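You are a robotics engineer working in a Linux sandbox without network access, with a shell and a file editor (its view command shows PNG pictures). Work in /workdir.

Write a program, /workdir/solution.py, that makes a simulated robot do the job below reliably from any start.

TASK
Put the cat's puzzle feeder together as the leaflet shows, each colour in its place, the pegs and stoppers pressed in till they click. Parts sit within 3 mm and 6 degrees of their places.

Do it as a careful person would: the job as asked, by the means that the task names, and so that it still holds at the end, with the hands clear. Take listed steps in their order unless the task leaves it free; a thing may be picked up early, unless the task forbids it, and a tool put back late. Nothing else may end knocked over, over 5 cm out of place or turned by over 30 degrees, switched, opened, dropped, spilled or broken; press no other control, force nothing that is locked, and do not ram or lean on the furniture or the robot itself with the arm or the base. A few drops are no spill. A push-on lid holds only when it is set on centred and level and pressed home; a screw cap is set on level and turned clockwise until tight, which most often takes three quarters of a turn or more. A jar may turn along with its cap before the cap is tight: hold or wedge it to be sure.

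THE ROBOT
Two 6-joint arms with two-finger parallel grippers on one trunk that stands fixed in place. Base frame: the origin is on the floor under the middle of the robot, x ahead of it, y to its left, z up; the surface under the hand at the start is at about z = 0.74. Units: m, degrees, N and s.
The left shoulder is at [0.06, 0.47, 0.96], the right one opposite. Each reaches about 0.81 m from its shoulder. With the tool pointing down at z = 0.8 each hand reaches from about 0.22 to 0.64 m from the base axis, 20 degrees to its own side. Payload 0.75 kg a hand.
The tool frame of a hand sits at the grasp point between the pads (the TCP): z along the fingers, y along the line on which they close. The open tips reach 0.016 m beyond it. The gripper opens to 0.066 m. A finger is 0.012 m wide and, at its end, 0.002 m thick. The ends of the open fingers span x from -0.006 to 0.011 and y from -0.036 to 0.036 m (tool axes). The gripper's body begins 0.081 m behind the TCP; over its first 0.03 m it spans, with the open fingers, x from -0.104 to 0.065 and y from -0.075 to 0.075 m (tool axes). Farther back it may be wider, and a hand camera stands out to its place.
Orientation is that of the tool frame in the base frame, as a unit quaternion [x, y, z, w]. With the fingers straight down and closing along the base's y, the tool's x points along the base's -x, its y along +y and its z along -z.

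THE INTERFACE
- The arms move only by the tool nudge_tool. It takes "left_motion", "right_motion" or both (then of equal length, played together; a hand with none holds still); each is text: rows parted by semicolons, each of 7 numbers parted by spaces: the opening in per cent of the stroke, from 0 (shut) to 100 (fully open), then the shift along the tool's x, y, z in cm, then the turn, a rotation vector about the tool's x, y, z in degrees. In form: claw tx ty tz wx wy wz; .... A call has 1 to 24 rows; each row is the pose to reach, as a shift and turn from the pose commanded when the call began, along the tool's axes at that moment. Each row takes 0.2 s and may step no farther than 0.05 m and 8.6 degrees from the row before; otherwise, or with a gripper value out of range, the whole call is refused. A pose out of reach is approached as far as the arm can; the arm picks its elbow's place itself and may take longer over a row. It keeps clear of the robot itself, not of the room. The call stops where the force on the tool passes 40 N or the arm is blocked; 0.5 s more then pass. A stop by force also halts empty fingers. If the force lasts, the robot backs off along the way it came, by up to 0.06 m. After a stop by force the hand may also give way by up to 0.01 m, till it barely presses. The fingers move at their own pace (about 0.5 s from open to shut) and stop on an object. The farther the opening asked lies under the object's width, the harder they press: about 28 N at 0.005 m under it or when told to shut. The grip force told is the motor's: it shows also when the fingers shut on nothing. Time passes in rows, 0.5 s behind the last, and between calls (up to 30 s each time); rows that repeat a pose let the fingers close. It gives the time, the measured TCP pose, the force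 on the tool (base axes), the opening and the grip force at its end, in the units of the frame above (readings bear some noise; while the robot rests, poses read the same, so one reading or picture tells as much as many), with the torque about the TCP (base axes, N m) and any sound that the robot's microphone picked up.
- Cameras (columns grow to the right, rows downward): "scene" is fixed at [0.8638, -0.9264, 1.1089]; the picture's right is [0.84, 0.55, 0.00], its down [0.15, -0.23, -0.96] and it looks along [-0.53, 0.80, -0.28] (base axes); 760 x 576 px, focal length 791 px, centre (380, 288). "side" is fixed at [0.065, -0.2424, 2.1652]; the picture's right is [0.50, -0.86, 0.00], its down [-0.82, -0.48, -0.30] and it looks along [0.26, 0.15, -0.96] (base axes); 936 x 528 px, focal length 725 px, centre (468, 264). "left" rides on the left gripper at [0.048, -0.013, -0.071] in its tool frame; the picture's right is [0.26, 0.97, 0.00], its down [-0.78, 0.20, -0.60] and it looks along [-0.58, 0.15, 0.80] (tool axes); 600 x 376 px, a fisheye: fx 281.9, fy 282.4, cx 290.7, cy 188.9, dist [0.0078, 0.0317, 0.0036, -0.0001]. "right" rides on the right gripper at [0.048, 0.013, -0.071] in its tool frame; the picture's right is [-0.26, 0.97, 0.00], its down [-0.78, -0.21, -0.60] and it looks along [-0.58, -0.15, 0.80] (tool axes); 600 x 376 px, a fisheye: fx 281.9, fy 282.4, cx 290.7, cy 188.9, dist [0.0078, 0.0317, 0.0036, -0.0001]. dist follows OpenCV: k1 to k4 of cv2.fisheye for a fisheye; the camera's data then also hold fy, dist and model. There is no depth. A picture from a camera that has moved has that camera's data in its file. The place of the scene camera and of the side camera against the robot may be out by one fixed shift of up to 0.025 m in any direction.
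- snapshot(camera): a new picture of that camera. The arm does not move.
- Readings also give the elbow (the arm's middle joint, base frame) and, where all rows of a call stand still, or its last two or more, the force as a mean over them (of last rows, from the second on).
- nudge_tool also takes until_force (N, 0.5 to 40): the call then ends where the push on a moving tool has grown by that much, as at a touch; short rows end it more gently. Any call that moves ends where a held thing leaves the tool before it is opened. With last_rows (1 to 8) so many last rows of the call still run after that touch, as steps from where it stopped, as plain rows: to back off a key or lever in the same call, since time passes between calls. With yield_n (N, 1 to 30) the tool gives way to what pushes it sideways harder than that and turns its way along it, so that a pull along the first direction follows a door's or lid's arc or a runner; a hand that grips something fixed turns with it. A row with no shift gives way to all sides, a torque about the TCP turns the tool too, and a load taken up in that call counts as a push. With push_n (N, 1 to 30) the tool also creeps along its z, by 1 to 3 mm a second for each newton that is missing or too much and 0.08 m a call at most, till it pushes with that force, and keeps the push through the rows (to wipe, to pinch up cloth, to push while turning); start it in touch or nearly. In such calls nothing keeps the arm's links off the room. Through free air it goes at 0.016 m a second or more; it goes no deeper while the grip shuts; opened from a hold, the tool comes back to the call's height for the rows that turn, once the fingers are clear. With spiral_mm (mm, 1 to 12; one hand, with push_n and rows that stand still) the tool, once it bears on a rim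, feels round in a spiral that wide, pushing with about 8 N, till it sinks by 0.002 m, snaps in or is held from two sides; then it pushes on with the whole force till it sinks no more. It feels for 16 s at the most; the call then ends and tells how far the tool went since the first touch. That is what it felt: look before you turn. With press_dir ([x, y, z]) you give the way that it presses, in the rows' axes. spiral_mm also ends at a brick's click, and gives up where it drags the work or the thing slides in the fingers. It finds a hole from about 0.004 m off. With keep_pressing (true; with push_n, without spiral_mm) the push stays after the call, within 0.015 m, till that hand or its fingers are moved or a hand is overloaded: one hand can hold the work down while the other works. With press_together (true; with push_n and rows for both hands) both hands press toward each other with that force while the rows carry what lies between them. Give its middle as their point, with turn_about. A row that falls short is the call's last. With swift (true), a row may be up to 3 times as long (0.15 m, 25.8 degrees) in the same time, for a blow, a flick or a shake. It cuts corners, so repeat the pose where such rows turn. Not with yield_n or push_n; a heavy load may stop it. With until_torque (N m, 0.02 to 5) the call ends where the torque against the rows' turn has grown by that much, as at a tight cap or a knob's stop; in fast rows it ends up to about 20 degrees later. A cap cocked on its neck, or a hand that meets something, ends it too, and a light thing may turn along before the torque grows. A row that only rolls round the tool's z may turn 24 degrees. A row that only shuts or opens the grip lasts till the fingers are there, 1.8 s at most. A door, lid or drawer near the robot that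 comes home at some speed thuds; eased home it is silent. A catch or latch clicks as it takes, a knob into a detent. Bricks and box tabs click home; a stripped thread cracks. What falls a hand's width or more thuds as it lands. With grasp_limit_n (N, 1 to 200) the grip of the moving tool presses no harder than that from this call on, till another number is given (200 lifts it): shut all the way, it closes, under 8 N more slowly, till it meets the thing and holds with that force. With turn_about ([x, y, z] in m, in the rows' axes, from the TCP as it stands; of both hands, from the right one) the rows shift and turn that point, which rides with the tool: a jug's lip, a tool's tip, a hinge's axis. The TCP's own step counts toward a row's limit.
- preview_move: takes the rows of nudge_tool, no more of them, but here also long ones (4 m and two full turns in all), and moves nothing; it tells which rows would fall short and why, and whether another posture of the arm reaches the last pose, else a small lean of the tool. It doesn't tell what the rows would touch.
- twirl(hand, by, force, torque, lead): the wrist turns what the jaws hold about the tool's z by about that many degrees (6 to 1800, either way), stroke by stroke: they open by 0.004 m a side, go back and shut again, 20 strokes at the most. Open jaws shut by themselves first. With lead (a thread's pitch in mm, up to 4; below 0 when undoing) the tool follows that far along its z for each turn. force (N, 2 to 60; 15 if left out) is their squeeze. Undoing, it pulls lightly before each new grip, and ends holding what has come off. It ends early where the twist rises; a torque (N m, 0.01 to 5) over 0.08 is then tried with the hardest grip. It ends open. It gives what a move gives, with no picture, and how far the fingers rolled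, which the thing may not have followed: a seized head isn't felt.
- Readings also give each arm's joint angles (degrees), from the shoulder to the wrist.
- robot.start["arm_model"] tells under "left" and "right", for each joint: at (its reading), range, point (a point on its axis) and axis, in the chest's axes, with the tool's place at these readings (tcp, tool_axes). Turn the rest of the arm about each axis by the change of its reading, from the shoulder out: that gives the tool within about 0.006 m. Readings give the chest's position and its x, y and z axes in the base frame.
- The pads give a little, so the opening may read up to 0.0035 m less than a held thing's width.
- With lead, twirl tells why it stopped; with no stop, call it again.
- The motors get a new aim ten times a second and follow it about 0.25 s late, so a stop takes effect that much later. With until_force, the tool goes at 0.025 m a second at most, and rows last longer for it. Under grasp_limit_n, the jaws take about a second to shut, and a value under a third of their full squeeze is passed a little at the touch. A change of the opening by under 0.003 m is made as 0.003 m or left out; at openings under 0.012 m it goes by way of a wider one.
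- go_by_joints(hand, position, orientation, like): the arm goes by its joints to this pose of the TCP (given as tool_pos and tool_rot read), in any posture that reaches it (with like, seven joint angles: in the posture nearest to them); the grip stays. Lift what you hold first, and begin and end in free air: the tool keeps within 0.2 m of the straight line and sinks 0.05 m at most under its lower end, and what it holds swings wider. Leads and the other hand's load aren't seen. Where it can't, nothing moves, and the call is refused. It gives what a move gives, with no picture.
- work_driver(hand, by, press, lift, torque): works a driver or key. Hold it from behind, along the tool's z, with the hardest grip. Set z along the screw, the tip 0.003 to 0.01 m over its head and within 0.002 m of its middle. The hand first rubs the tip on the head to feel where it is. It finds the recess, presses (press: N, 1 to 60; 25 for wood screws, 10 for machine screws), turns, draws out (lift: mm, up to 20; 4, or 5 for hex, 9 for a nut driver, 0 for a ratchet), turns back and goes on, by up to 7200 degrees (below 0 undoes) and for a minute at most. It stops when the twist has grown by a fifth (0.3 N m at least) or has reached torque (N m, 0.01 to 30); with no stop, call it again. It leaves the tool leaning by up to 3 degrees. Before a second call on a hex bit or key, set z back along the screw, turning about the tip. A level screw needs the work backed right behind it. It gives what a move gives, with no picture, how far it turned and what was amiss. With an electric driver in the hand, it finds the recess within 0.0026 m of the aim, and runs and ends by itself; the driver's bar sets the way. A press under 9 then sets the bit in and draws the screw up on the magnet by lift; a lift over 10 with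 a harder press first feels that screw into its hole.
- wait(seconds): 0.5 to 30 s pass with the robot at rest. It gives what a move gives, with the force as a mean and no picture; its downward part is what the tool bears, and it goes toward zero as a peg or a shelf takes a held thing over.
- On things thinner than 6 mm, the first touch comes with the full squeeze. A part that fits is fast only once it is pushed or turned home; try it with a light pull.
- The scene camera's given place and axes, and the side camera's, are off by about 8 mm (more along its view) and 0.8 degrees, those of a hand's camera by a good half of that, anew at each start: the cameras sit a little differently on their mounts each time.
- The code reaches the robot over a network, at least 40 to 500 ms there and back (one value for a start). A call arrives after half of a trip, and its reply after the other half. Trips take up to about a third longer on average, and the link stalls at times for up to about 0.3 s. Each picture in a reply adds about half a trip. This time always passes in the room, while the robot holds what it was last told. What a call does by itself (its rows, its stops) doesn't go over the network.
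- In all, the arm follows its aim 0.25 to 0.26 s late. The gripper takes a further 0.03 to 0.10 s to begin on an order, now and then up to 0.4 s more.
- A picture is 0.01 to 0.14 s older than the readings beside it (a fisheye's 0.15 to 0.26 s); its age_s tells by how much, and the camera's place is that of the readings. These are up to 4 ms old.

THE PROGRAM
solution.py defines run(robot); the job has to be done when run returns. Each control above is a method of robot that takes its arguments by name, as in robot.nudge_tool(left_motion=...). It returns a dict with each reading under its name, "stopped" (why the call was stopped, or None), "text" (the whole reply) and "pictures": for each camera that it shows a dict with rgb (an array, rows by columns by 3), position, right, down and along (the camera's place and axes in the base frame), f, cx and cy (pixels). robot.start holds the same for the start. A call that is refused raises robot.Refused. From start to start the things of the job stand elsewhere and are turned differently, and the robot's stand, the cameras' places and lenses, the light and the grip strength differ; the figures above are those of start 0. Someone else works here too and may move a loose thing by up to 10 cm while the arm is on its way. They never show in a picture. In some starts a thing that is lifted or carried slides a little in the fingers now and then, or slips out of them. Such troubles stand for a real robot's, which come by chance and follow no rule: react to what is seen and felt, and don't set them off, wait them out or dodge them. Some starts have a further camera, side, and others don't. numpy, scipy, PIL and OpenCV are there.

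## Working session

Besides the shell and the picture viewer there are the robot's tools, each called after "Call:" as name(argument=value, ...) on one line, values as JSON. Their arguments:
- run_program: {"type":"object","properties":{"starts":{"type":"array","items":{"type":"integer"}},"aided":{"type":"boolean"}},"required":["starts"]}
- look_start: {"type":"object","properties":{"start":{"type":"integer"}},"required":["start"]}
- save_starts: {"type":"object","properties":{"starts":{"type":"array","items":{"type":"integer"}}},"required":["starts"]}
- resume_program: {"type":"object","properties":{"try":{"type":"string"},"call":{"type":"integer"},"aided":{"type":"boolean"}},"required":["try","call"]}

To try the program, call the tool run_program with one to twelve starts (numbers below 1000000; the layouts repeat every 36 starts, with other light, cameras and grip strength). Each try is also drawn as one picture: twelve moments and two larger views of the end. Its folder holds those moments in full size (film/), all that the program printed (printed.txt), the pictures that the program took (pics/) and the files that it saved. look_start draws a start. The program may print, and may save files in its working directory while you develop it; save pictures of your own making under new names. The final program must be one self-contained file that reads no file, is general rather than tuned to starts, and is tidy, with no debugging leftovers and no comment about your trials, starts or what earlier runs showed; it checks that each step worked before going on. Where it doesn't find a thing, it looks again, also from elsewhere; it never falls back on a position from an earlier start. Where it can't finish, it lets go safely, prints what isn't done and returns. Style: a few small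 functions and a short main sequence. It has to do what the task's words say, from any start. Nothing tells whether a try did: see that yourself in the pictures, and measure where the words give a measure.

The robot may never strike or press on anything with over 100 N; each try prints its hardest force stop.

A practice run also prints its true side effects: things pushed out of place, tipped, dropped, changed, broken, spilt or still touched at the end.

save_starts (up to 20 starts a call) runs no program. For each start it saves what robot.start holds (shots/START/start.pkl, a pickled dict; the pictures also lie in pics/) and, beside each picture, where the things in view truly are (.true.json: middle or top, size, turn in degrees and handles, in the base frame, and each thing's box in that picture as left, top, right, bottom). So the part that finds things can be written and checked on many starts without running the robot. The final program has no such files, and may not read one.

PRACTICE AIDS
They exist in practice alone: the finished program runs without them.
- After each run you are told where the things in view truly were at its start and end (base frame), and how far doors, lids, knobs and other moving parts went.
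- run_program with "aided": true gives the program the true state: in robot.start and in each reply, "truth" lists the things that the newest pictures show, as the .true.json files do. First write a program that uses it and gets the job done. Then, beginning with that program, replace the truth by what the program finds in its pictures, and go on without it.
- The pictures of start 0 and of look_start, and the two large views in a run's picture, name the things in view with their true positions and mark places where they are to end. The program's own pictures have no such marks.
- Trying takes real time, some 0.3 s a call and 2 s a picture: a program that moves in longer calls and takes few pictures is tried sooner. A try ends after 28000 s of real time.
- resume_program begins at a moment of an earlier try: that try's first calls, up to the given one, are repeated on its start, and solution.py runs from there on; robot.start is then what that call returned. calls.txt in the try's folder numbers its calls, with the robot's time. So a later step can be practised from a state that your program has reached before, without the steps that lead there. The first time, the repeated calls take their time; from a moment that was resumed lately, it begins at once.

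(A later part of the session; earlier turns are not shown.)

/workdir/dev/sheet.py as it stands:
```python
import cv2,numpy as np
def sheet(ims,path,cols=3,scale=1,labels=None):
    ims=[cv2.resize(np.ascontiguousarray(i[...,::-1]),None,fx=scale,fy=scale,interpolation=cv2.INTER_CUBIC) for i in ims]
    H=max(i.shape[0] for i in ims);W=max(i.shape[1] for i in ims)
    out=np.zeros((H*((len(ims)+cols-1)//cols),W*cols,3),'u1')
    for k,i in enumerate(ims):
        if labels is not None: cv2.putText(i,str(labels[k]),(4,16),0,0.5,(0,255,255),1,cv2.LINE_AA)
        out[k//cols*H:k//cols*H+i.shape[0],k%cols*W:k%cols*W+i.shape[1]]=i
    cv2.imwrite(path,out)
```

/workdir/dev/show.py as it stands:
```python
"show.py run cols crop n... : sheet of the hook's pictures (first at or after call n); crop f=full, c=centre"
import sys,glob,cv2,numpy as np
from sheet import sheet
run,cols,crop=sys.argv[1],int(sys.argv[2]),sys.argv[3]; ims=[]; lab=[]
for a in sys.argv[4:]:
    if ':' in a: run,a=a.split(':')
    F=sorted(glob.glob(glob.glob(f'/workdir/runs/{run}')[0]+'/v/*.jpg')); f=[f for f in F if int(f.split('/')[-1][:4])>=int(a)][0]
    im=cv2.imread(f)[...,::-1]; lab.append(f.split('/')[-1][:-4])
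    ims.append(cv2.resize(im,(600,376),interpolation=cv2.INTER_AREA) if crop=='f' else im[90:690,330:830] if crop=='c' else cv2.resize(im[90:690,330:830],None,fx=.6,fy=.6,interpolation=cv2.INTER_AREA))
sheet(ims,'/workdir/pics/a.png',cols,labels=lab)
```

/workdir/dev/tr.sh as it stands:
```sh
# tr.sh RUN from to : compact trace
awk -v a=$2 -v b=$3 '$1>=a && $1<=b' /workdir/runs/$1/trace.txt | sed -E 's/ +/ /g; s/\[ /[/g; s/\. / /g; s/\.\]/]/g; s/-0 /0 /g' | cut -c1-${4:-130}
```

```bash
cd /workdir/dev; python show.py 014_start180 3 f 61 65 69 73 82 98; sh tr.sh 014_start180 135 425 110 | grep -v -E "let_go|DONE"
```

```text
 136 recheck 0.81 [1.6 1.6]
 139 closed w36.3 miss [-0.9 0.9 0.1 -0.1 -0.1 0.3]
 141 grip 126/189 w36.3 [0.5 0 0.9 -0.1 0.7 -0.2] slid 0.09 reg 62/65
 141 place GOAL [-72.2 59.4 71.5] cost 0.5 rest 0.0 lean 24 q [44 50 57 8 49 -49]
 143 look [26 125] [32 125] base moved [-3.5 -0.1 -0.1]
 143 grip 119/190 w36.3 [1.8 0 -0.5 0.1 -0.7 0 ] slid 0.15 reg 151/157
 144 at [-0.8 0.3 6 ] [-0.2 0.1 -0.2] F [1 -2 4]
 145 grip 148/182 w36.3 [0.1 0.1 0 0.1 -0.1 0 ] slid -0.01 reg 139/146
 146 at [-0.7 -1.1 1 ] [-0.1 0.3 -0.4] F [2 0 3]
 147 at [-0.5 -1.1 -7.1] [-0.3 0.2 0.1] F [1 -2 3]
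 148 at [1 0.9 -20.6] [0.1 -0.2 0.3] F [0 -1 6]
 149 at [1.1 1.3 -21.1] [0.5 -0.5 0.2] F [7 -8 9]
 150 at [0.5 0.2 -21.3] [0.1 -0.3 -0.1] F [-4 4 11]
 151 at [1.1 -0.4 -21.1] [0 -0.3 -0.1] F [7 -8 1]
 154 recheck 0.67 [3.9 0.2]
 154 plan drum [-71.8 60.7 71.6] up [1 0.2 0 ] left w38 o54 lean -30 c0.0 doubt 0.0 (False,)
 157 recheck 0.82 [3.1 3.1]
 160 closed w36.3 miss [1.7 -1.6 0.4 0.3 0.1 0.4]
 162 grip 132/223 w36.3 [-0.7 -0.1 0 -0.3 -3.4 0.4] slid 0.17 reg 315/321
 162 place GOAL [-74.8 59.1 71.5] cost 0.4 rest 0.0 lean -33 q [36 52 58 34 53 114]
 162 ROUTE gap 2.7 at 0/36 ends 2.7 9.5
 164 grip 174/223 w36.3 [-0.1 -0.1 -0.2 -0.1 -0.1 0.1] slid 0.02 reg 309/312
 165 at [-0.5 0.2 7.2] [0.1 0.1 0.1] F [1 0 3]
 166 grip 179/228 w36.3 [0 0 0.3 0.1 0.1 -0.1] slid 0.00 reg 304/311
 167 at [-0.8 -1 0.7] [-0.3 0.2 -0.1] F [-14 9 1]
 168 at [-0.4 -0.2 -7 ] [-0.1 0.1 0.1] F [2 -2 4]
 169 at [0.5 0.9 -19.1] [0.4 -0.3 -0.1] F [2 -1 6]
 170 at [0.7 0.8 -19.3] [0.1 -0.4 0.3] F [-4 4 9]
 171 at [0.5 0.4 -19.3] [0.1 -0.3 0.2] F [-1 1 11]
 172 at [0.9 0.3 -19.1] [0.1 -0.3 0.2] F [-3 2 -1]
 175 recheck 0.82 [1.6 0 ]
 175 ===== stopper [-135 60 93]
 175 plan stopper [-158.6 -149.3 6.8] up [1 0 0.1] left w21 o37 lean 25 c0.0 doubt 0.0 (False,)
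 177 recheck 0.72 [0.6 5.1]
 180 closed w21.0 miss [0.3 -0.5 -0.3 -0.1 0.4 0 ]
 182 grip 38/55 w21.0 [-1.3 0 -0.8 0 -0.2 0 ] slid 0.15 reg 182/204
 182 place GOAL [-134.7 59.6 93 ] cost 1.1 rest 0.0 lean -61 q [24 43 85 80 54 65]
 184 grip 47/55 w21.0 [0 0 0.1 0 0.1 0 ] slid 0.03 reg 381/410
 185 at [-0.7 0.9 7.6] [0.3 0.1 -0.1] F [3 0 4]
 186 grip 38/55 w21.0 [0 0 -0.1 0 -0.1 0 ] slid -0.10 reg 371/397
 187 at [-0.9 0.2 1.2] [0 0.3 0.1] F [-1 1 4]
 188 at [-0.9 0.9 -5.7] [0.3 0.4 0 ] F [-4 2 4]
 189 at [0.8 0.7 -11.4] [0.5 -0.2 0 ] F [-1 0 5]
 190 at [0.5 -0.1 -12 ] [0 -0.2 0.1] F [-1 0 8]
 191 at [0.4 -0.2 -12 ] [0 -0.2 0.2] F [-2 0 12]
 192 at [0.3 -0.1 -12.3] [0 -0.1 0.1] F [0 -1 15]
 193 at [0.2 0.1 -12.4] [0.4 -0.1 -0.1] F [3 -2 20]
 194 TEXT heard: snap
 194 at [0.4 -0.5 -13.1] [0.2 0 -0.2] F [0 -1 -1]
 196 ===== stopper [-15 60 93]
 196 plan stopper [-363.8 -55.2 8.5] up [1 0 0.1] left w21 o29 lean -40 c0.0 doubt 0.0 (False,)
 198 recheck 0.67 [1.9 5 ]
 201 closed w20.7 miss [7.5 -9.9 0 1.5 1.2 -0.5]
 203 look [128 60] [143 65] base moved [1.1 0.4 0 ]
 203 grip 31/66 w20.7 [1.4 -0.1 1.2 0.3 1.7 -0.2] slid 0.17 reg 188/208
 203 place GOAL [-13.7 59.6 93 ] cost 1.4 rest 0.0 lean 45 q [38 56 49 46 54 -70]
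 206 grip 52/64 w20.7 [0.1 -0.1 0.2 0.3 0 -0.1] slid -0.22 reg 324/349
 207 at [-0.7 -0.8 5.8] [-0.1 0.3 0.1] F [2 -3 4]
 208 grip 51/65 w20.7 [0 0 0 0 0 -0] slid -0.19 reg 280/296
 209 at [0.3 -0.3 1.6] [-0.1 0 -0.2] F [3 -2 3]
 210 at [-0.3 1.4 -3.3] [0.4 -0.1 0.1] F [2 -1 4]
 211 at [0.6 1.8 -9.7] [0.5 -0.2 0.2] F [1 0 7]
 212 at [0 0.3 -10.2] [0.2 -0.3 -0.2] F [-11 7 10]
 213 at [0.7 1.2 -10.6] [0.3 -0.3 0.2] F [8 -4 14]
 214 at [0.4 0.1 -10.7] [0.1 -0.2 0 ] F [6 -3 16]
 215 TEXT heard: snap
 215 at [0 0.8 -11.6] [0.3 0 0.1] F [-2 2 19]
 216 at [-0.1 0.8 -11.2] [0.3 -0.1 0 ] F [-3 3 0]
 218 ===== tall peg [45 70 22]
 218 plan tall peg [408.1 31.6 9.9] up [1 0 0] right w18 o34 lean -33 c0.0 doubt 0.0 (False,)
 222 recheck 0.85 [1.1 0.5]
 225 closed w16.5 miss [2.9 0.8 0.3 0 0.3 -0.2]
 227 grip 46/105 w16.5 [0.4 -0.1 -0.1 0.3 0.3 -0.6] slid -0.09 reg 228/255
 227 place GOAL [46.2 69.7 22 ] cost 0.8 rest 0.0 lean 60 q [24 45 90 94 46 -122]
 230 grip 69/103 w16.5 [0.1 -0.2 -0.2 0.1 0.1 -0.3] slid -0.10 reg 130/155
 231 at [1.6 0 6.3] [0 -0.4 0 ] F [-9 -4 4]
 232 grip 70/103 w16.5 [0 0 0 0 0 -0] slid -0.03 reg 158/185
 233 at [0.8 1 2.2] [0.4 0 0 ] F [-7 -5 4]
 234 at [-0.7 0.5 -2.3] [0.5 0.3 0.1] F [-11 -8 8]
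 235 at [0 0.1 4.5] [0 -0.2 0.2] F [10 5 -7]
 236 grip 68/102 w16.5 [0.2 0.1 0 -0.1 0.1 0.3] slid -0.03 reg 186/214
 237 at [0.5 0.1 3 ] [0.1 -0.1 0.1] F [6 1 -1]
 238 at [-0.1 0.3 -4.5] [0.2 -0.1 0.1] F [-10 -6 8]
 239 at [-2.4 1.5 -5.6] [0.2 0.8 0.3] F [-14 -7 12]
 240 at [-2.6 1.4 -9.7] [0.6 0.1 0.2] F [1 1 9]
 241 at [-2.5 1.3 -10.3] [0.5 0.2 -0.1] F [8 4 10]
 242 TEXT heard: snap
 242 at [-0.5 0.1 -14.5] [-0.1 -0.2 -0.1] F [2 4 11]
 243 at [-0.5 0.3 -14.8] [-0.1 -0.2 -0.1] F [4 0 -1]
 245 ===== tall peg [133 70 22]
 245 plan tall peg [228 -155.8 8.9] up [1 0 -0] right w18 o34 lean -1 c0.2 doubt 0.0 (False,)
 248 recheck 0.88 [1.5 0.3]
 251 closed w16.5 miss [-0.3 0.6 -0.5 0.1 -0.2 0 ]
 253 grip 75/106 w16.5 [0.1 0 -0.6 0 -0.8 0.4] slid 0.13 reg 127/128
 253 place spot [480.5 30 -3 ] cost 0.3 rest 3.7 lean -1 q [-11 36 98 2 50 81]
 255 look [4 0] [4 0] base moved [0 0 0]
 255 grip 77/106 w16.5 [0.2 0 -0.1 0 2.3 0.1] slid 0.17 reg 4/4
 256 at [-0.6 1 8.5] [0.3 0.1 0 ] F [2 -1 3]
 257 at [-0.5 1 -0.6] [0.3 0 0 ] F [-4 1 3]
 258 at [-0.5 0.6 -0.8] [0.1 0 0 ] F [-4 0 -0]
 261 recheck 0.81 [2.1 0.2]
 261 plan tall peg [498.4 31.3 -3 ] up [1 0 -0] right w18 o34 lean -35 c0.0 doubt 0.0 (False,)
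 263 recheck 0.74 [2.2 0.3]
 266 closed w16.5 miss [-0.5 0.8 0.4 0.1 -0.1 -0.2]
 268 grip 93/103 w16.5 [-0.3 -0.1 -0.1 0.3 0.1 -0.5] slid 0.02 reg 38/39
 268 place GOAL [134.1 69.8 22 ] cost 0.7 rest 0.0 lean 55 q [13 45 85 69 64 -116]
 271 grip 88/101 w16.5 [0.1 0 0.3 0 -0.2 0 ] slid 0.01 reg 228/245
 272 at [0.6 -0.1 7.4] [0 -0.3 0 ] F [-12 -2 4]
 273 grip 96/105 w16.5 [-0.1 0 -0.1 0 0.1 0 ] slid -0.02 reg 267/276
 274 at [0.8 0.8 1.9] [0 -0.3 -0.1] F [-11 -3 4]
 275 at [-1 1.9 -0.1] [0.3 0.3 -0.2] F [-8 -3 9]
 276 at [1 -1.2 5.3] [-0.4 -0.3 0.1] F [9 3 -6]
 277 grip 90/103 w16.5 [0 0 0 0 -0.1 0 ] slid -0.01 reg 287/293
 278 at [1.3 1.9 3.3] [0.5 -0.3 -0.2] F [2 1 3]
 279 at [1 -0.5 -4.2] [0 -0.1 0.1] F [-12 -6 8]
 280 at [-1.3 0.9 -5.5] [0.1 0.6 0 ] F [-15 -6 13]
 281 at [-1.3 0.5 -10.3] [0.2 0.2 0.2] F [2 0 10]
 282 at [-1.1 0.4 -10.9] [0.2 0.2 0.2] F [0 1 14]
 283 TEXT heard: snap
 283 at [-0.9 -0.1 -14.6] [-0.1 0 -0.1] F [3 2 14]
 284 at [-0.9 0.1 -14.9] [-0.1 0 -0.1] F [1 0 -1]
 286 ===== tall peg [89 24 22]
 286 plan tall peg [199.3 22.1 6.4] up [1 0 -0] right w18 o26 lean 0 c0.0 doubt 0.0 (False,)
 288 recheck 0.91 [2.9 0.3]
 291 closed w16.5 miss [-0.5 -1 0.8 0.1 0.1 -0.2]
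 293 grip 71/106 w16.5 [-0.9 -0.1 -0.6 0 -0.5 0.4] slid 0.09 reg 160/180
 293 place spot [480.5 30 -3 ] cost 0.5 rest 3.7 lean 0 q [-13 36 97 0 50 -99]
 295 grip 85/107 w16.5 [-0.3 0 0 0 0 -0.3] slid -0.05 reg 72/75
 296 at [-1.4 0.5 8.6] [-0.2 0.1 -0.1] F [2 0 2]
 297 at [-0.7 -0.2 -0.2] [-0.2 0.1 0.1] F [1 2 5]
 298 at [-0.6 0 -0.4] [-0.2 0.1 0.1] F [0 0 -1]
 301 recheck 0.77 [1.8 0.2]
 301 plan tall peg [498.3 30.1 -3 ] up [1 0 -0] right w18 o34 lean -35 c0.0 doubt 0.0 (False,)
 304 recheck 0.77 [0.7 0.6]
 307 closed w16.5 miss [-0.5 0.5 0.8 -0.1 0 -0.1]
 309 grip 88/106 w16.5 [-0.1 -0.1 -0.2 0.1 0.3 -0.2] slid 0.10 reg 39/44
 309 place GOAL [89 23.7 22 ] cost 0.7 rest 0.0 lean 55 q [55 41 96 -76 55 130]
 312 grip 81/103 w16.5 [0 0 0.1 -0.1 -0.2 0.2] slid 0.08 reg 199/226
 313 at [-0.7 -1.2 6.9] [-0.1 0.3 -0.1] F [0 3 4]
 314 grip 81/105 w16.5 [0 0 0 0 0.1 -0.1] slid 0.06 reg 237/259
 315 at [1.7 -2.3 0.6] [-0.5 -0.4 -0.2] F [-7 -7 4]
 316 at [-0.1 0.3 -1.9] [0 0.1 -0.2] F [-10 -8 10]
 317 at [0.4 -0.7 6.4] [-0.2 0.3 -0.3] F [7 8 -6]
 318 grip 82/106 w16.5 [0.1 0 0 0 0 -0.1] slid 0.04 reg 230/265
 319 at [-0.4 -0.8 3.2] [-0.2 0.1 0.1] F [1 2 4]
 320 at [-0.4 -0.7 -3.6] [-0.1 0.1 -0.1] F [-8 -11 8]
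 321 at [-0.4 0.3 -9.4] [0.2 0 0.2] F [-9 -9 10]
 322 at [-0.1 0.3 -10.3] [0.1 0.3 -0.2] F [-2 1 11]
 323 at [0 0.4 -11.1] [0.1 0.3 -0.1] F [3 3 10]
 324 TEXT heard: snap
 324 at [0.5 -0.2 -14.5] [-0.3 0.1 0 ] F [1 -3 14]
 325 at [-0.1 -0.3 -14.9] [-0.3 0.2 0.1] F [2 4 -2]
 327 ===== short peg [89 70 22]
 327 plan short peg [514.4 -86 -1.7] up [1 0 0] right w18 o34 lean -33 c0.0 doubt 0.0 (False,)
 329 recheck 0.81 [3.2 3.6]
 332 closed w16.5 miss [-0.8 0.8 0.8 -0.1 -0.1 0 ]
 334 grip 47/85 w16.5 [0.9 -0.1 -0.4 0.1 1.3 -0.2] slid 0.21 reg 26/26
 334 place GOAL [89.1 69.8 22 ] cost 0.9 rest 0.0 lean 56 q [18 48 84 75 57 -116]
 337 grip 72/86 w16.5 [0.1 0 -0.3 -0.1 0.1 0 ] slid 0.03 reg 106/121
 338 at [1.1 -0.1 6.6] [0.1 -0.4 0 ] F [-10 -5 4]
 339 grip 40/86 w16.5 [-0.1 0.1 0.2 0.1 0 0 ] slid -0.01 reg 111/130
 340 at [-0.1 -0.7 1.3] [-0.2 -0.1 -0.2] F [-11 -3 4]
 341 at [-1.1 0.1 -1.8] [-0.1 0.3 0.1] F [-14 -5 9]
 342 at [0.9 -0.8 6.3] [0.2 -0.2 0.3] F [11 4 -7]
 343 grip 38/86 w16.5 [0 0 0 0 0 -0.1] slid 0.02 reg 147/150
 344 at [0.5 -0.5 2.7] [0.1 -0.2 0 ] F [-11 -3 4]
 345 at [-0.1 -0.1 -4 ] [-0.1 0 -0.2] F [-13 -6 8]
 346 at [-2.3 0.3 -4.9] [0 0.7 0.3] F [-16 -6 14]
 347 at [-2.4 -0.2 -10.9] [0.1 0.2 0.3] F [2 2 9]
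 348 at [-2.2 -0.1 -11.6] [0.3 0.1 0.5] F [4 3 10]
 349 TEXT heard: snap
 349 at [-1.5 -0.6 -15.7] [0.1 -0.2 0 ] F [6 3 14]
 350 at [-1.6 -0.4 -16.1] [0.1 -0.2 0 ] F [0 -1 -0]
 352 ===== short peg [45 24 22]
 352 plan short peg [411.3 136.6 9.3] up [1 0 0] right w18 o34 lean -35 c0.0 doubt 0.0 (False,)
 354 recheck 0.81 [0.4 0.6]
 357 closed w16.8 miss [1 -2.7 0.6 0.5 0.1 0.4]
 359 grip 21/89 w16.8 [0.7 0 0.4 -0.1 -0.9 0.2] slid 0.14 reg 46/52
 359 place GOAL [45.5 23.8 22 ] cost 0.7 rest 0.0 lean 54 q [58 47 85 -70 58 124]
 362 grip 42/90 w16.8 [0.3 0.1 0.1 -0.2 -0.1 0.3] slid 0.02 reg 156/186
 363 at [-1.5 -1.1 7.2] [-0.2 0.5 0.3] F [-6 -7 3]
 364 grip 39/90 w16.8 [0 -0.1 -0.1 0.1 0.1 -0.2] slid 0.04 reg 201/236
 365 at [-0.4 -0.2 3.8] [0 0.3 -0.2] F [-7 -11 7]
 366 at [-0.6 2.8 3.7] [0.8 0 -0.2] F [-9 -12 12]
 367 at [0.5 -0.5 6.1] [-0.4 0.2 -0.4] F [7 11 -6]
 368 grip 52/88 w16.5 [-0.3 -0.1 0 0.1 0.1 -0.3] slid -0.01 reg 193/238
 369 at [0.1 -0.2 2.7] [-0.1 0.2 -0.1] F [7 12 -5]
 370 at [-0.7 0.3 -2.6] [0.1 0.4 0.1] F [-8 -12 9]
 371 at [-1.4 -0.5 8.5] [-0.3 0.5 -0.2] F [2 2 -6]
 372 grip 55/88 w16.5 [0 0 -0.1 0 0 -0.1] slid -0.02 reg 207/242
 373 at [0.2 -0.5 2.1] [-0.2 0.1 0 ] F [1 2 3]
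 374 at [0 0.6 -2.6] [0.2 0 -0.2] F [-9 -12 9]
 374 seek
 375 TEXT the right tool went since the first touch: [-0.0057, 0.0069, -0.0001]
 376 at [-6.7 -4.3 -2.6] [0.9 0 -4.7] F [0 0 -0]
 377 at [0.1 0.3 7.5] [-0.3 0.2 -0.2] F [6 11 -6]
 378 look [91 120] [121 126] base moved [0.7 0.8 0.1]
 378 grip 51/84 w16.2 [-0.4 -0.1 -0.3 0 0.1 -0.1] slid 0.05 reg 211/247
 379 at [-0.4 -1.2 1.7] [0 0.1 0.1] F [1 2 3]
 380 at [-1 0.8 -2.1] [0.4 0.2 -0.2] F [-6 -9 7]
 380 seek
 381 TEXT the right tool went since the first touch: [0.002, -0.0009, -0.0025] | stopped in row 2 (right hand)
 382 at [0.3 3.1 -4.6] [0.8 0.1 -1 ] F [1 2 -0]
 383 at [0 3.9 -5.3] [1.2 -0.3 -0.3] F [-1 2 11]
 384 at [0.3 3.9 -5.7] [1 -0.1 -0.2] F [0 0 14]
 385 at [0.7 3.6 -6 ] [0.9 0 -0.2] F [1 0 16]
 386 at [0.8 3.6 -6.2] [0.8 -0.1 -0.1] F [0 0 20]
 387 at [1 3.6 -6.5] [0.6 0 -0.1] F [-1 -3 24]
 388 at [0.1 2.7 -8.2] [0.5 0.1 -0.1] F [1 2 -2]
 391 look [97 179] [127 183] base moved [-1.3 0.1 -0.4]
 391 recheck 0.56 [7.1 2.4]
 391 push_home
 393 look [56 130] [56 131] base moved [0.2 -1.2 0.2]
 401 plan short peg [46.1 27.9 36.8] up [0 0 1] right w18 o34 lean 28 c0.0 doubt 0.0 (False,)
 403 recheck 0.71 [3.4 4.5]
 406 closed w16.8 miss [-0.2 -0.3 0.6 0.2 0.1 -0.2]
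 408 grip 12/91 w16.5 [1.7 -0.1 0.6 0.3 -1.4 -0.2] slid 0.39 reg 218/235
 408 place GOAL [44.8 23.4 22 ] cost 0.4 rest 0.0 lean 28 q [50 45 76 -32 55 88]
 410 grip 65/90 w16.5 [0 -0.1 0 0.2 -0.1 -0.2] slid -0.04 reg 217/232
 411 at [0.6 -1.1 6.6] [0 -0.1 0 ] F [2 3 3]
 412 grip 75/90 w16.5 [0 0 0 0 -0.1 0 ] slid -0.05 reg 182/211
 413 at [-0.1 -0.9 1.7] [-0.4 0 -0.1] F [-8 -11 3]
 414 at [-0.3 0.7 -0.9] [0.4 -0.1 -0.1] F [0 2 10]
 415 at [-0.3 -0.9 7.5] [-0.1 -0.1 -0.1] F [-1 0 -6]
 416 grip 74/90 w16.5 [0 0 0 0 0.1 0 ] slid -0.12 reg 179/193
 417 at [-0.5 -1.1 2.4] [-0.1 0.2 0.2] F [2 3 3]
 418 at [-0.1 -0.5 -4.6] [-0.1 0 0.2] F [-9 -10 4]
 419 at [-0.2 -0.7 -10.1] [0.1 -0.1 0 ] F [-3 -3 9]
 420 at [-0.4 -0.6 -10.7] [0.1 0 0.1] F [0 2 10]
 421 at [0.4 -0.7 -12.6] [0 0.1 -0.1] F [0 0 10]
 422 TEXT heard: snap
 422 at [0.5 -0.8 -15.4] [-0.1 0.1 -0.1] F [3 2 13]
 423 at [0.2 -0.9 -15.8] [-0.3 0.1 -0.1] F [5 5 -0]
 425 ===== short peg [133 24 22]
 425 plan short peg [293.2 -14 9.4] up [1 0 0] right w18 o26 lean -1 c0.3 doubt 0.0 (False,)
```

View /workdir/pics/a.png

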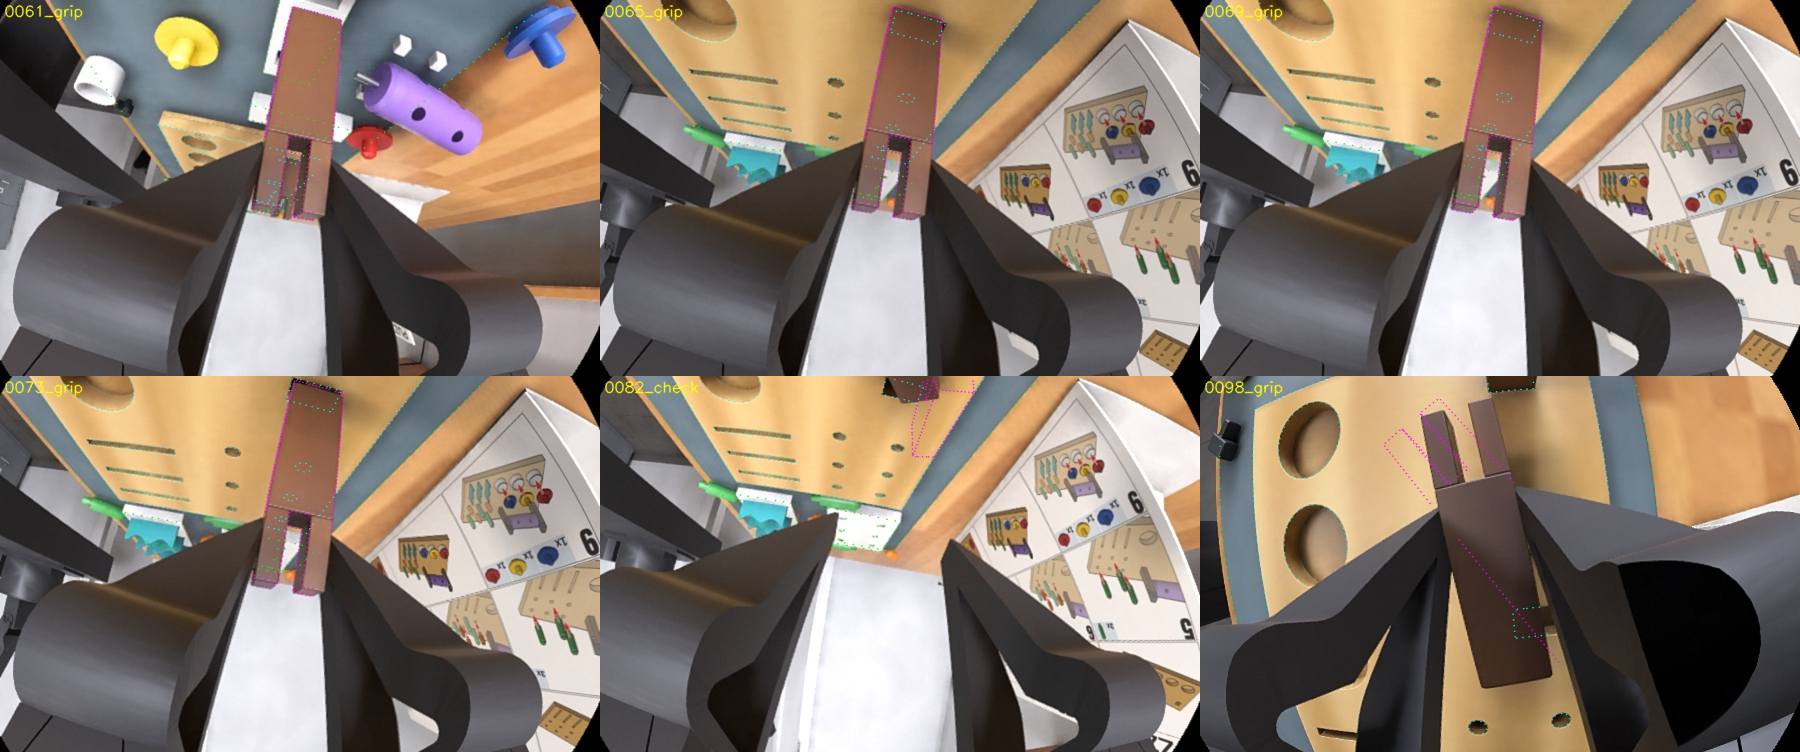

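```bash
cd /workdir/dev; sh tr.sh 014_start208 33 72 140; echo; sh tr.sh 014_start185 120 135 140;  sh tr.sh 014_start185 488 512 140; sh tr.sh 014_start196 222 234 140; grep -c . ../runs/014_start208/calls.txt; sed -n '40,48p' ../runs/014_start208/calls.txt | cut -c1-300
```

```text
 33 survey 14 po82 po79 fe84 fe82 fe76 dr76 re82 ye83 bl81 ta87 ta85 ta80 sh87 sh86 sh82 we83 we78 we76 st73 st67 missing [] hints 0
 33 ===== post [-135 60 8]
 33 plan post [-364.5 24.3 43.1] up [0 0 1] left w22 o38 lean -20 c0.4 > right w14 o30 lean -20 c0.1 doubt 0.0 (False,)
 35 recheck 0.71 [1.1 0.5]
 38 closed w20.8 miss [-0.8 0.2 0.2 0.1 0 0.1]
 40 grip 90/103 w20.8 [-0.6 -0.1 -0.2 0.1 0.1 0.1] slid -0.08 reg 119/119
 42 grip 92/102 w20.8 [0.1 0 0.1 -0.2 0.3 -0.1] slid 0.01 reg 284/289
 44 passed 115/117 [-0.7 0.1 -0.4 -0.5 -0.3 0.1]
 44 TROUBLE it found no way there; nothing moved
 44 recover
 45 grip 92/103 w20.8 [0 0 0 0 0 -0] slid 0.02 reg 289/292
 45 place rack [-365 25 0] cost 0.1 rest 100.0 lean -20 q [12 28 98 27 52 86]
 45 ROUTE gap -4.5 at 4/36 ends 29.1 23.0
 48 grip 93/102 w20.8 [0.4 0.1 0.1 0 0 0 ] slid 0.01 reg 117/117
 49 at [0 0.4 7.6] [0.1 0.1 0 ] F [1 -1 4]
 50 grip 84/104 w20.8 [0.2 0 0 0 0.7 0 ] slid 0.00 reg 116/116
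 51 at [-1.4 -0.1 2.5] [-0.1 -0.1 0 ] F [0 1 2]
 52 at [-0.2 -0.8 -6 ] [-0.1 0.3 -0.1] F [2 0 3]
 53 at [0 -0.3 -14.4] [0 -0.1 -0.3] F [0 0 6]
 54 at [0.1 -0.1 -14.4] [0.2 -0.1 -0.2] F [-1 1 0]
 54 let_go w20.8
 57 recheck 0.73 [0.8 0.3]
 57 plan post [-304.5 24.2 43.3] up [0 0 1] left w22 o38 lean 10 c0.0 > right w14 o30 lean -35 c0.1 doubt 0.4 (False,)
 61 recheck 0.75 [1.4 0.8]
 64 closed w20.8 miss [0.6 -0.5 1.5 0.3 0 0.1]
 66 grip 176/193 w20.8 [0.8 0.1 0.1 0.7 -0.3 -0.1] slid -0.00 reg 200/225
 68 grip 171/193 w20.8 [-0.2 0 0.1 -0.2 0 -0.1] slid 0.00 reg 261/261
 70 passed 83/95 [-0.3 -0.2 -0.1 -0.5 -0.1 -0.3]
 70 TROUBLE it found no way there; nothing moved
 70 recover
 71 grip 176/194 w20.8 [0 0 0 0 0 0] slid -0.01 reg 259/260
 71 place rack [-305 25 0] cost 0.0 rest 100.0 lean 9 q [25 34 89 13 54 -73]

 120 recheck 0.66 [0.4 0.4]
 120 DONE post 35
 120 ===== post [-135 60 8]
 120 plan post [-304.5 24.9 42.2] up [0 0 1] left w22 o38 lean 30 c0.4 > right w22 o38 lean -15 c0.0 doubt 0.0 (False,)
 122 recheck 0.53 [0.5 0.4]
 125 closed w21.0 miss [0.8 0.3 0.5 -0.2 0 0.2]
 127 grip 165/205 w21.0 [-0.3 0 -0.6 0.9 -0.1 -0.6] slid -0.05 reg 163/209
 129 grip 182/203 w21.0 [0 0 0 -0.1 -0.2 0 ] slid 0.01 reg 114/134
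 131 passed 158/170 [-1 1.2 -1 -0.5 0.6 0 ]
 131 TROUBLE it found no way there; nothing moved
 131 recover
 132 grip 181/203 w21.0 [0 0 0 -0.1 0 0 ] slid 0.01 reg 114/129
 132 place rack [-365 25 0] cost 0.2 rest 100.0 lean 30 q [10 30 97 36 54 -108]
 134 grip 166/205 w21.0 [0 0 0.1 0.1 -0.2 0.2] slid 0.04 reg 128/162
 135 at [-0.8 1.1 8.4] [0.3 0 -0.2] F [2 -1 4]
 497 survey 24 fe79 fe77 fe75 re87 ye88 bl81 ta90 ta87 ta85 sh82 sh81 sh80 we84 we82 we74 st67 missing [] hints 0
 497 plan stopper [-190.2 67.7 6.3] up [1 0 0.1] left w21 o25 lean 4 c0.0 > right w21 o37 lean -40 c0.0 doubt 0.0 (False,)
 499 recheck 0.76 [1 3.9]
 502 closed w20.8 miss [-0.9 -0.9 -2.1 -0.1 -0.4 -0.1]
 504 grip 52/79 w20.8 [-0.2 0 -0.3 0 0.2 0.2] slid 0.04 reg 239/241
 507 grip 65/79 w20.8 [0.2 0 0 0 0 -0.2] slid 0.06 reg 110/120
 509 passed 38/45 [-0.5 1 -0.3 -0.1 0 0 ]
 509 TROUBLE it found no way there; nothing moved
 509 recover
 510 grip 63/79 w20.8 [0 0 0 0 0 -0] slid 0.07 reg 104/125
 510 place spot [-490 -29 -5.2] cost 0.2 rest 100.0 lean 1 q [7 30 109 -2 41 3]
 224 closed w20.7 miss [-0.6 1.2 1.1 -0.3 -0.1 -0.1]
 226 grip 106/117 w20.7 [0.2 -0.1 0.5 0.4 -0.3 0.2] slid -0.00 reg 213/239
 229 grip 89/112 w20.7 [0.3 0 0.3 -0.1 0.1 -0.1] slid 0.01 reg 159/165
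 231 passed 70/78 [1.5 1.7 0.9 -0.4 0.5 0.2]
 232 TROUBLE it found no way there; nothing moved
 232 recover
 232 let_go w21.8
368
40 78.1 s snapshot
41 84.0 s nudge_tool
42 84.4 s snapshot
43 88.3 s nudge_tool
44 88.7 s snapshot
45 89.7 s snapshot
46 94.2 s nudge_tool
47 98.2 s nudge_tool
48 98.8 s snapshot
```

```bash
cd /workdir/dev; sh tr.sh 014_start181 59 90 140; echo; sh tr.sh 014_start204 145 260 150
```

```text
 59 recheck 0.74 [0.6 0.1]
 59 DONE post 21
 59 ===== post [-135 60 8]
 59 plan post [-364.4 24.4 43.1] up [0 0 1] left w22 o38 lean -30 c0.4 doubt 0.0 (False,)
 61 recheck 0.69 [0.7 0.7]
 64 closed w20.8 miss [-0.9 -0.9 -0.2 0 -0.3 0.1]
 66 grip 69/88 w20.8 [-0.1 0.1 -0.2 0.1 0 0.1] slid -0.03 reg 141/141
 66 place GOAL [129.5 -105 8 ] cost 1.1 rest 0.0 lean -30 q [59 62 34 21 63 132]
 68 grip 52/74 w20.8 [-0.1 0 -0.1 0 0.1 0.1] slid 0.03 reg 225/241
 69 at [-0.9 -0.7 4.7] [-0.1 0.2 -0.3] F [-6 9 2]
 70 grip 67/88 w20.8 [0.1 0 0 0 -0.1 0 ] slid 0.01 reg 195/206
 71 at [-0.9 -0.5 4.6] [0 0.3 -0.2] F [5 -9 -2]
 72 at [1.4 1.1 -3.1] [0 -0.5 0 ] F [8 -12 9]
 73 at [4.6 1.1 -3.4] [0.1 -1.2 0.3] F [5 -7 12]
 74 at [4.9 1.2 -3.4] [0.5 -1.2 0 ] F [-6 10 10]
 75 at [4.9 1.1 -3.5] [0.3 -1.2 0 ] F [-2 4 14]
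 76 at [5.2 0.8 -3.3] [0.2 -1.2 0.1] F [4 -6 1]
 76 let_go w20.8
 79 recheck 0.28 [25.1 91.6]
 80 TEXT heard: thud
 84 recheck 0.06 [5.2 6.6]
 84 TROUBLE the post isn't where it was
 84 recover
 88 survey 4 fe83 fe82 fe77 dr73 re85 ye75 bl83 ta91 ta90 ta79 sh77 sh68 sh65 we81 we75 we71 st66 st55 missing ['post'] hints 1

 145 DONE stopper 28
 145 ===== stopper [-135 60 93]
 145 plan stopper [129.2 146.5 1.8] up [0 1 -0.2] right w14 o30 lean 16 c0.0 doubt 0.0 (False,)
 148 look [110 76] [118 96] base moved [-0.2 0.8 0.2]
 148 recheck 0.69 [1.3 3 ]
 151 closed w12.9 miss [-0.9 -0.6 0.9 0.2 -0.3 -0.2]
 153 look [52 0] [93 3] base moved [-0.1 0.2 0 ]
 153 grip 36/70 w12.9 [0.7 -0.1 -0.8 -0.3 -2.2 -0.4] slid 0.19 reg 52/96
 153 place spot [-50 -139 10.7] cost 0.6 rest 4.4 lean 27 q [70 53 66 -33 58 86]
 155 look [13 17] [59 135] STRAY base moved [0 0 0]
 155 TROUBLE the base or the mat has moved
 155 recover
 156 find_base
 159 look [70 83] [154 290] base moved [11.9 -0.4 0 ]
 160 look [10 0] [18 0] base moved [0 0 0]
 160 grip 20/71 w12.7 [1.4 0 1.7 0.2 -2.2 0.2] slid 0.42 reg 10/18
 160 place spot [481 -60 -1.3] cost 0.3 rest 100.0 lean 25 q [20 17 115 -16 63 104]
 162 look [0 0] [0 0] base moved [0 0 0]
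 162 grip 42/66 w12.7 [0.1 0 0.1 0.1 -0.1 0.1] slid 0.04 reg 0/0
 163 at [-0.2 0.9 8.4] [0.4 0.2 -0.1] F [2 0 4]
 164 at [-0.3 0.3 0.5] [0.1 0 -0.2] F [8 2 -2]
 165 at [-0.8 0.5 -1.1] [0.2 0.1 -0.1] F [-1 0 -3]
 165 let_go w12.7
 167 TEXT heard: thud, thud
 168 look [9 0] [75 0] base moved [0 0 -0]
 168 recheck 0.18 [8.3 9.6]
 171 look [25 0] [93 0] STRAY base moved [0 0 0]
 173 look [73 1] [141 2] base moved [1.4 1.2 0 ]
 173 recheck 0.03 [4.4 6.6]
 173 TROUBLE the stopper isn't where it was
 173 recover
 175 look [44 2] [81 12] base moved [-4.7 0.1 -0.1]
 177 look [9 4] [83 9] base moved [-2.1 -26.3 0.8]
 177 survey 4 fe81 fe77 fe74 re79 ye74 bl55 ta87 ta87 ta80 sh77 sh75 sh69 we77 we74 we70 missing ['stopper'] hints 2
 180 look [59 36] [188 162] STRAY base moved [0 0 0]
 182 look [32 4] [144 128] STRAY base moved [0 0 0]
 184 look [16 2] [190 62] base moved [-0.5 -3.2 -1.8]
 189 look [28 10] [188 101] STRAY base moved [0 0 0]
 191 look [27 43] [230 159] STRAY base moved [0 0 0]
 193 look [16 37] [103 100] STRAY base moved [0 0 0]
 195 look [44 19] [261 135] STRAY base moved [0 0 0]
 197 look [102 8] [247 39] base moved [14.9 9.7 1.3]
 199 look [16 17] [237 105] STRAY base moved [0 0 0]
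 199 survey 14 fe81 fe77 fe74 re79 ye74 bl55 ta87 ta87 ta80 sh77 sh75 sh69 we77 we74 we70 missing ['stopper'] hints 0
 201 look [4 0] [8 0] base moved [-0.2 0 0 ]
 201 ROUTE gap 3.1 at 35/36 ends 8.8 3.1
 203 look [11 0] [19 0] base moved [0.3 -0.1 -0.1]
 203 ROUTE gap 3.3 at 35/36 ends 5.4 3.3
 205 look [17 1] [47 2] base moved [0 0 -0]
 207 look [1 0] [7 0] base moved [0 0 -0]
 209 look [19 3] [43 7] base moved [0 0 -0]
 211 look [26 1] [55 4] base moved [-0.1 0.1 0 ]
 213 look [12 0] [34 0] STRAY base moved [0 0 0]
 215 look [33 0] [57 0] base moved [0.4 -0.1 0 ]
 217 look [8 0] [26 0] base moved [0 0.1 0 ]
 219 look [0 0] [0 0] base moved [0 0 0]
 219 survey 24 fe81 fe77 fe74 re79 ye74 bl55 ta87 ta87 ta80 sh77 sh75 sh69 we77 we74 we70 missing ['stopper'] hints 1
 219 ROUTE gap -86.8 at 11/12 ends 60.1 -86.8
 221 look [0 0] [0 0] base moved [0 0 0]
 221 survey 25 fe81 fe77 fe74 re79 ye74 bl55 ta87 ta87 ta80 sh77 sh75 sh69 we77 we74 we70 missing ['stopper'] hints 0
 221 ROUTE gap -108.0 at 35/36 ends -106.2 -108.0
 223 look [0 0] [0 0] base moved [0 0 0]
 223 ROUTE gap -108.3 at 35/36 ends -95.4 -108.3
 225 look [0 0] [0 0] base moved [0 0 0]
 225 ROUTE gap -102.1 at 35/36 ends -93.6 -102.1
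 227 look [0 0] [0 0] base moved [0 0 0]
 227 ROUTE gap -105.5 at 35/36 ends -93.8 -105.5
 229 look [0 0] [0 0] base moved [0 0 0]
 229 ROUTE gap -94.6 at 35/36 ends -94.5 -94.6
 231 look [0 0] [0 0] base moved [0 0 0]
 231 ROUTE gap -107.3 at 35/36 ends -94.6 -107.3
 233 look [0 0] [0 0] base moved [0 0 0]
 233 ROUTE gap -94.3 at 0/36 ends -94.3 -93.6
 235 look [0 0] [0 0] base moved [0 0 0]
 235 ROUTE gap -94.6 at 1/36 ends -94.2 -94.4
 237 look [0 0] [0 0] base moved [0 0 0]
 237 ROUTE gap -94.3 at 1/36 ends -94.1 -93.9
 239 look [0 0] [0 0] base moved [0 0 0]
 239 ROUTE gap -94.2 at 34/36 ends -91.5 -93.1
 241 look [0 0] [0 0] base moved [0 0 0]
 241 ROUTE gap -94.3 at 35/36 ends -93.0 -94.3
 243 look [0 0] [0 0] base moved [0 0 0]
 243 ROUTE gap -94.2 at 1/36 ends -92.9 -74.7
 245 look [0 0] [0 0] base moved [0 0 0]
 245 survey 37 fe81 fe77 fe74 re79 ye74 bl55 ta87 ta87 ta80 sh77 sh75 sh69 we77 we74 we70 missing ['stopper'] hints 0
 245 TROUBLE no stopper was found
 245 recover
 245 let_go w65.7
 247 ROUTE gap -108.0 at 34/36 ends -77.2 -104.9
 249 look [0 0] [0 0] base moved [0 0 0]
 249 ROUTE gap -107.9 at 35/36 ends -101.8 -107.9
 251 look [0 0] [0 0] base moved [0 0 0]
 251 ROUTE gap -109.8 at 35/36 ends -105.6 -109.8
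 253 look [0 0] [0 0] base moved [0 0 0]
 253 ROUTE gap -114.1 at 34/36 ends -107.3 -114.0
 254 TEXT stopped in row 16 (right hand): the force on the tool passed its limit at 40 N (the readings are from after the stop); the commanded pose is
 255 TROUBLE stopped in row 16 (right hand): the force on the tool passed its limit at 40 N (the readings are from after the stop); the commanded pose
 255 recover
 255 let_go w65.7
 257 ROUTE gap -108.0 at 34/36 ends -95.4 -104.9
 259 look [0 0] [0 0] base moved [0 0 0]
 259 ROUTE gap -107.9 at 35/36 ends -102.3 -107.9
```

```bash
cd /workdir/dev; python show.py 014_start204 3 f 148 153 155 160 014_start181:68 70
```

```text
(no output)
```

View /workdir/pics/a.png

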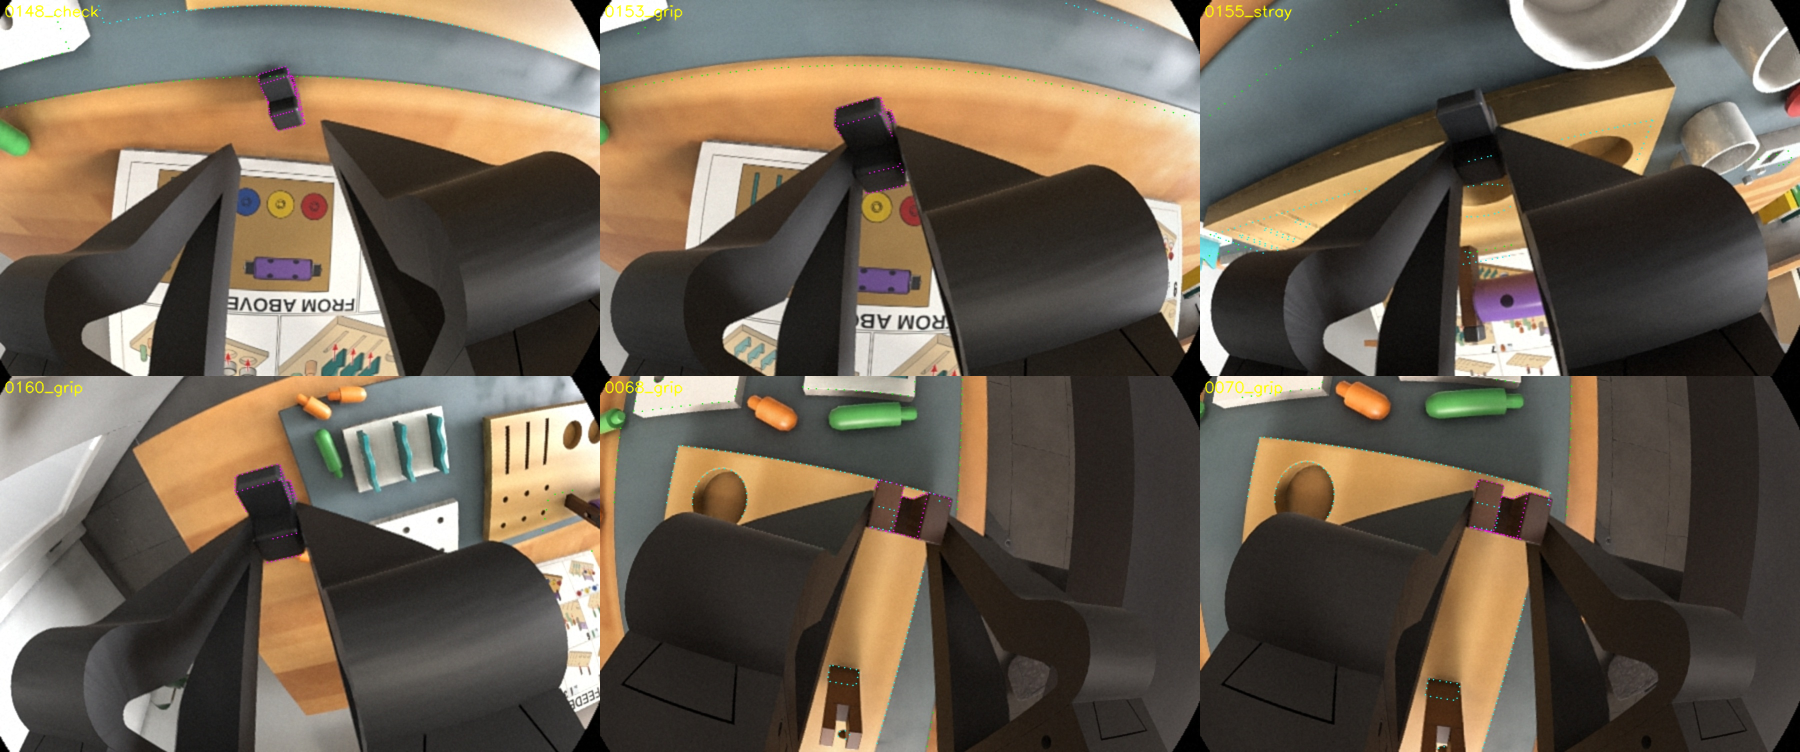

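```bash
cd /workdir; python - <<'E'
import cv2,numpy as np
a=cv2.imread('runs/014_start204/v/0148_check.jpg')[:330]; b=cv2.imread('runs/014_start204/v/0153_grip.jpg')[:330]
cv2.imwrite('pics/a.png',np.vstack([a,b]))
E
ls runs/014_start204/pics | head -5; sh dev/tr.sh 014_start204 117 146
```

```text
000_left.json
000_left.png
000_right.json
000_right.png
000_scene.json
 117 look [147 157] [178 180] base moved [0.3 1.7 0.2]
 117 recheck 0.71 [2.5 0.1]
 117 DONE drum 20
 117 ===== stopper [-15 60 93]
 117 plan stopper [-479.8 43.1 -7.2] up [1 0 0] left w21 o37 lean -40 c0.0 doubt 0.0 (False,)
 119 recheck 0.81 [11.6 1.1]
 119 TROUBLE the stopper lies otherwise
 119 recover
 119 plan stopper [-478.7 31.8 -5.2] up [1 0 0] left w21 o37 lean -40 c0.0 doubt 0.4 (False,)
 121 look [22 0] [32 0] base moved [0 0 -0]
 121 recheck 0.83 [0.8 0.1]
 124 closed w20.9 miss [-0.1 -1.3 0.5 0.5 0.1 0.3]
 126 grip 28/69 w20.9 [-1.4 0 -0.3 -0.1 1.9 0.2] slid 0.16 reg 77/81
 126 place GOAL [-15.3 60.3 93 ] cost 1.3 rest 0.0 lean 52 q [35 57 50 59 56 -78]
 129 look [82 146] [118 159] base moved [23.4 -0.8 -0.4]
 129 grip 31/69 w20.7 [1.7 0 0.6 -0.1 -1 -0.1] slid 0.19 reg 228/277
 130 at [-2.1 0.3 5.3] [-0.2 0.5 0.2] F [-17 12 1]
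 131 look [71 144] [100 144] base moved [1.2 -0.3 0.2]
 131 grip 54/71 w20.7 [0 0 0 -0.1 -0.1 0 ] slid 0.04 reg 215/244
 132 at [0.9 1.1 3.4] [0.2 -0.4 0.3] F [9 -6 5]
 133 at [1.4 1.3 3.2] [0.2 -0.7 0.2] F [-12 8 8]
 134 at [-1.3 0 4.5] [0 0.2 -0.1] F [2 -1 -6]
 135 look [81 145] [102 147] base moved [4.6 0.1 0.1]
 135 grip 52/71 w20.7 [0 0 0 0 0 0] slid 0.02 reg 226/249
 136 at [-0.4 -0.2 0.9] [0.1 0.4 -0.3] F [20 -14 -3]
 137 at [-0.2 -0.9 -8.1] [0 0.1 0.1] F [2 -2 4]
 138 at [1 0.8 -11.9] [0.1 -0.2 0.1] F [-11 7 5]
 139 at [0.9 -0.6 -12.3] [0.1 -0.2 -0.3] F [-3 1 9]
 140 at [0.9 -0.2 -12.5] [0 -0.2 0 ] F [9 -7 13]
 141 at [1 -0.6 -12.6] [0 -0.2 0 ] F [5 -4 15]
 142 TEXT heard: snap
 142 at [0.6 -1.1 -13.9] [-0.1 0 -0.3] F [-2 0 20]
 143 at [0.8 -1.2 -13.4] [-0.1 0 -0.2] F [-6 3 -0]
 143 let_go w20.7
 145 DONE stopper 28
 145 ===== stopper [-135 60 93]
 145 plan stopper [129.2 146.5 1.8] up [0 1 -0.2] right w14 o30 lean 16 c0.0 doubt 0.0 (False,)
```

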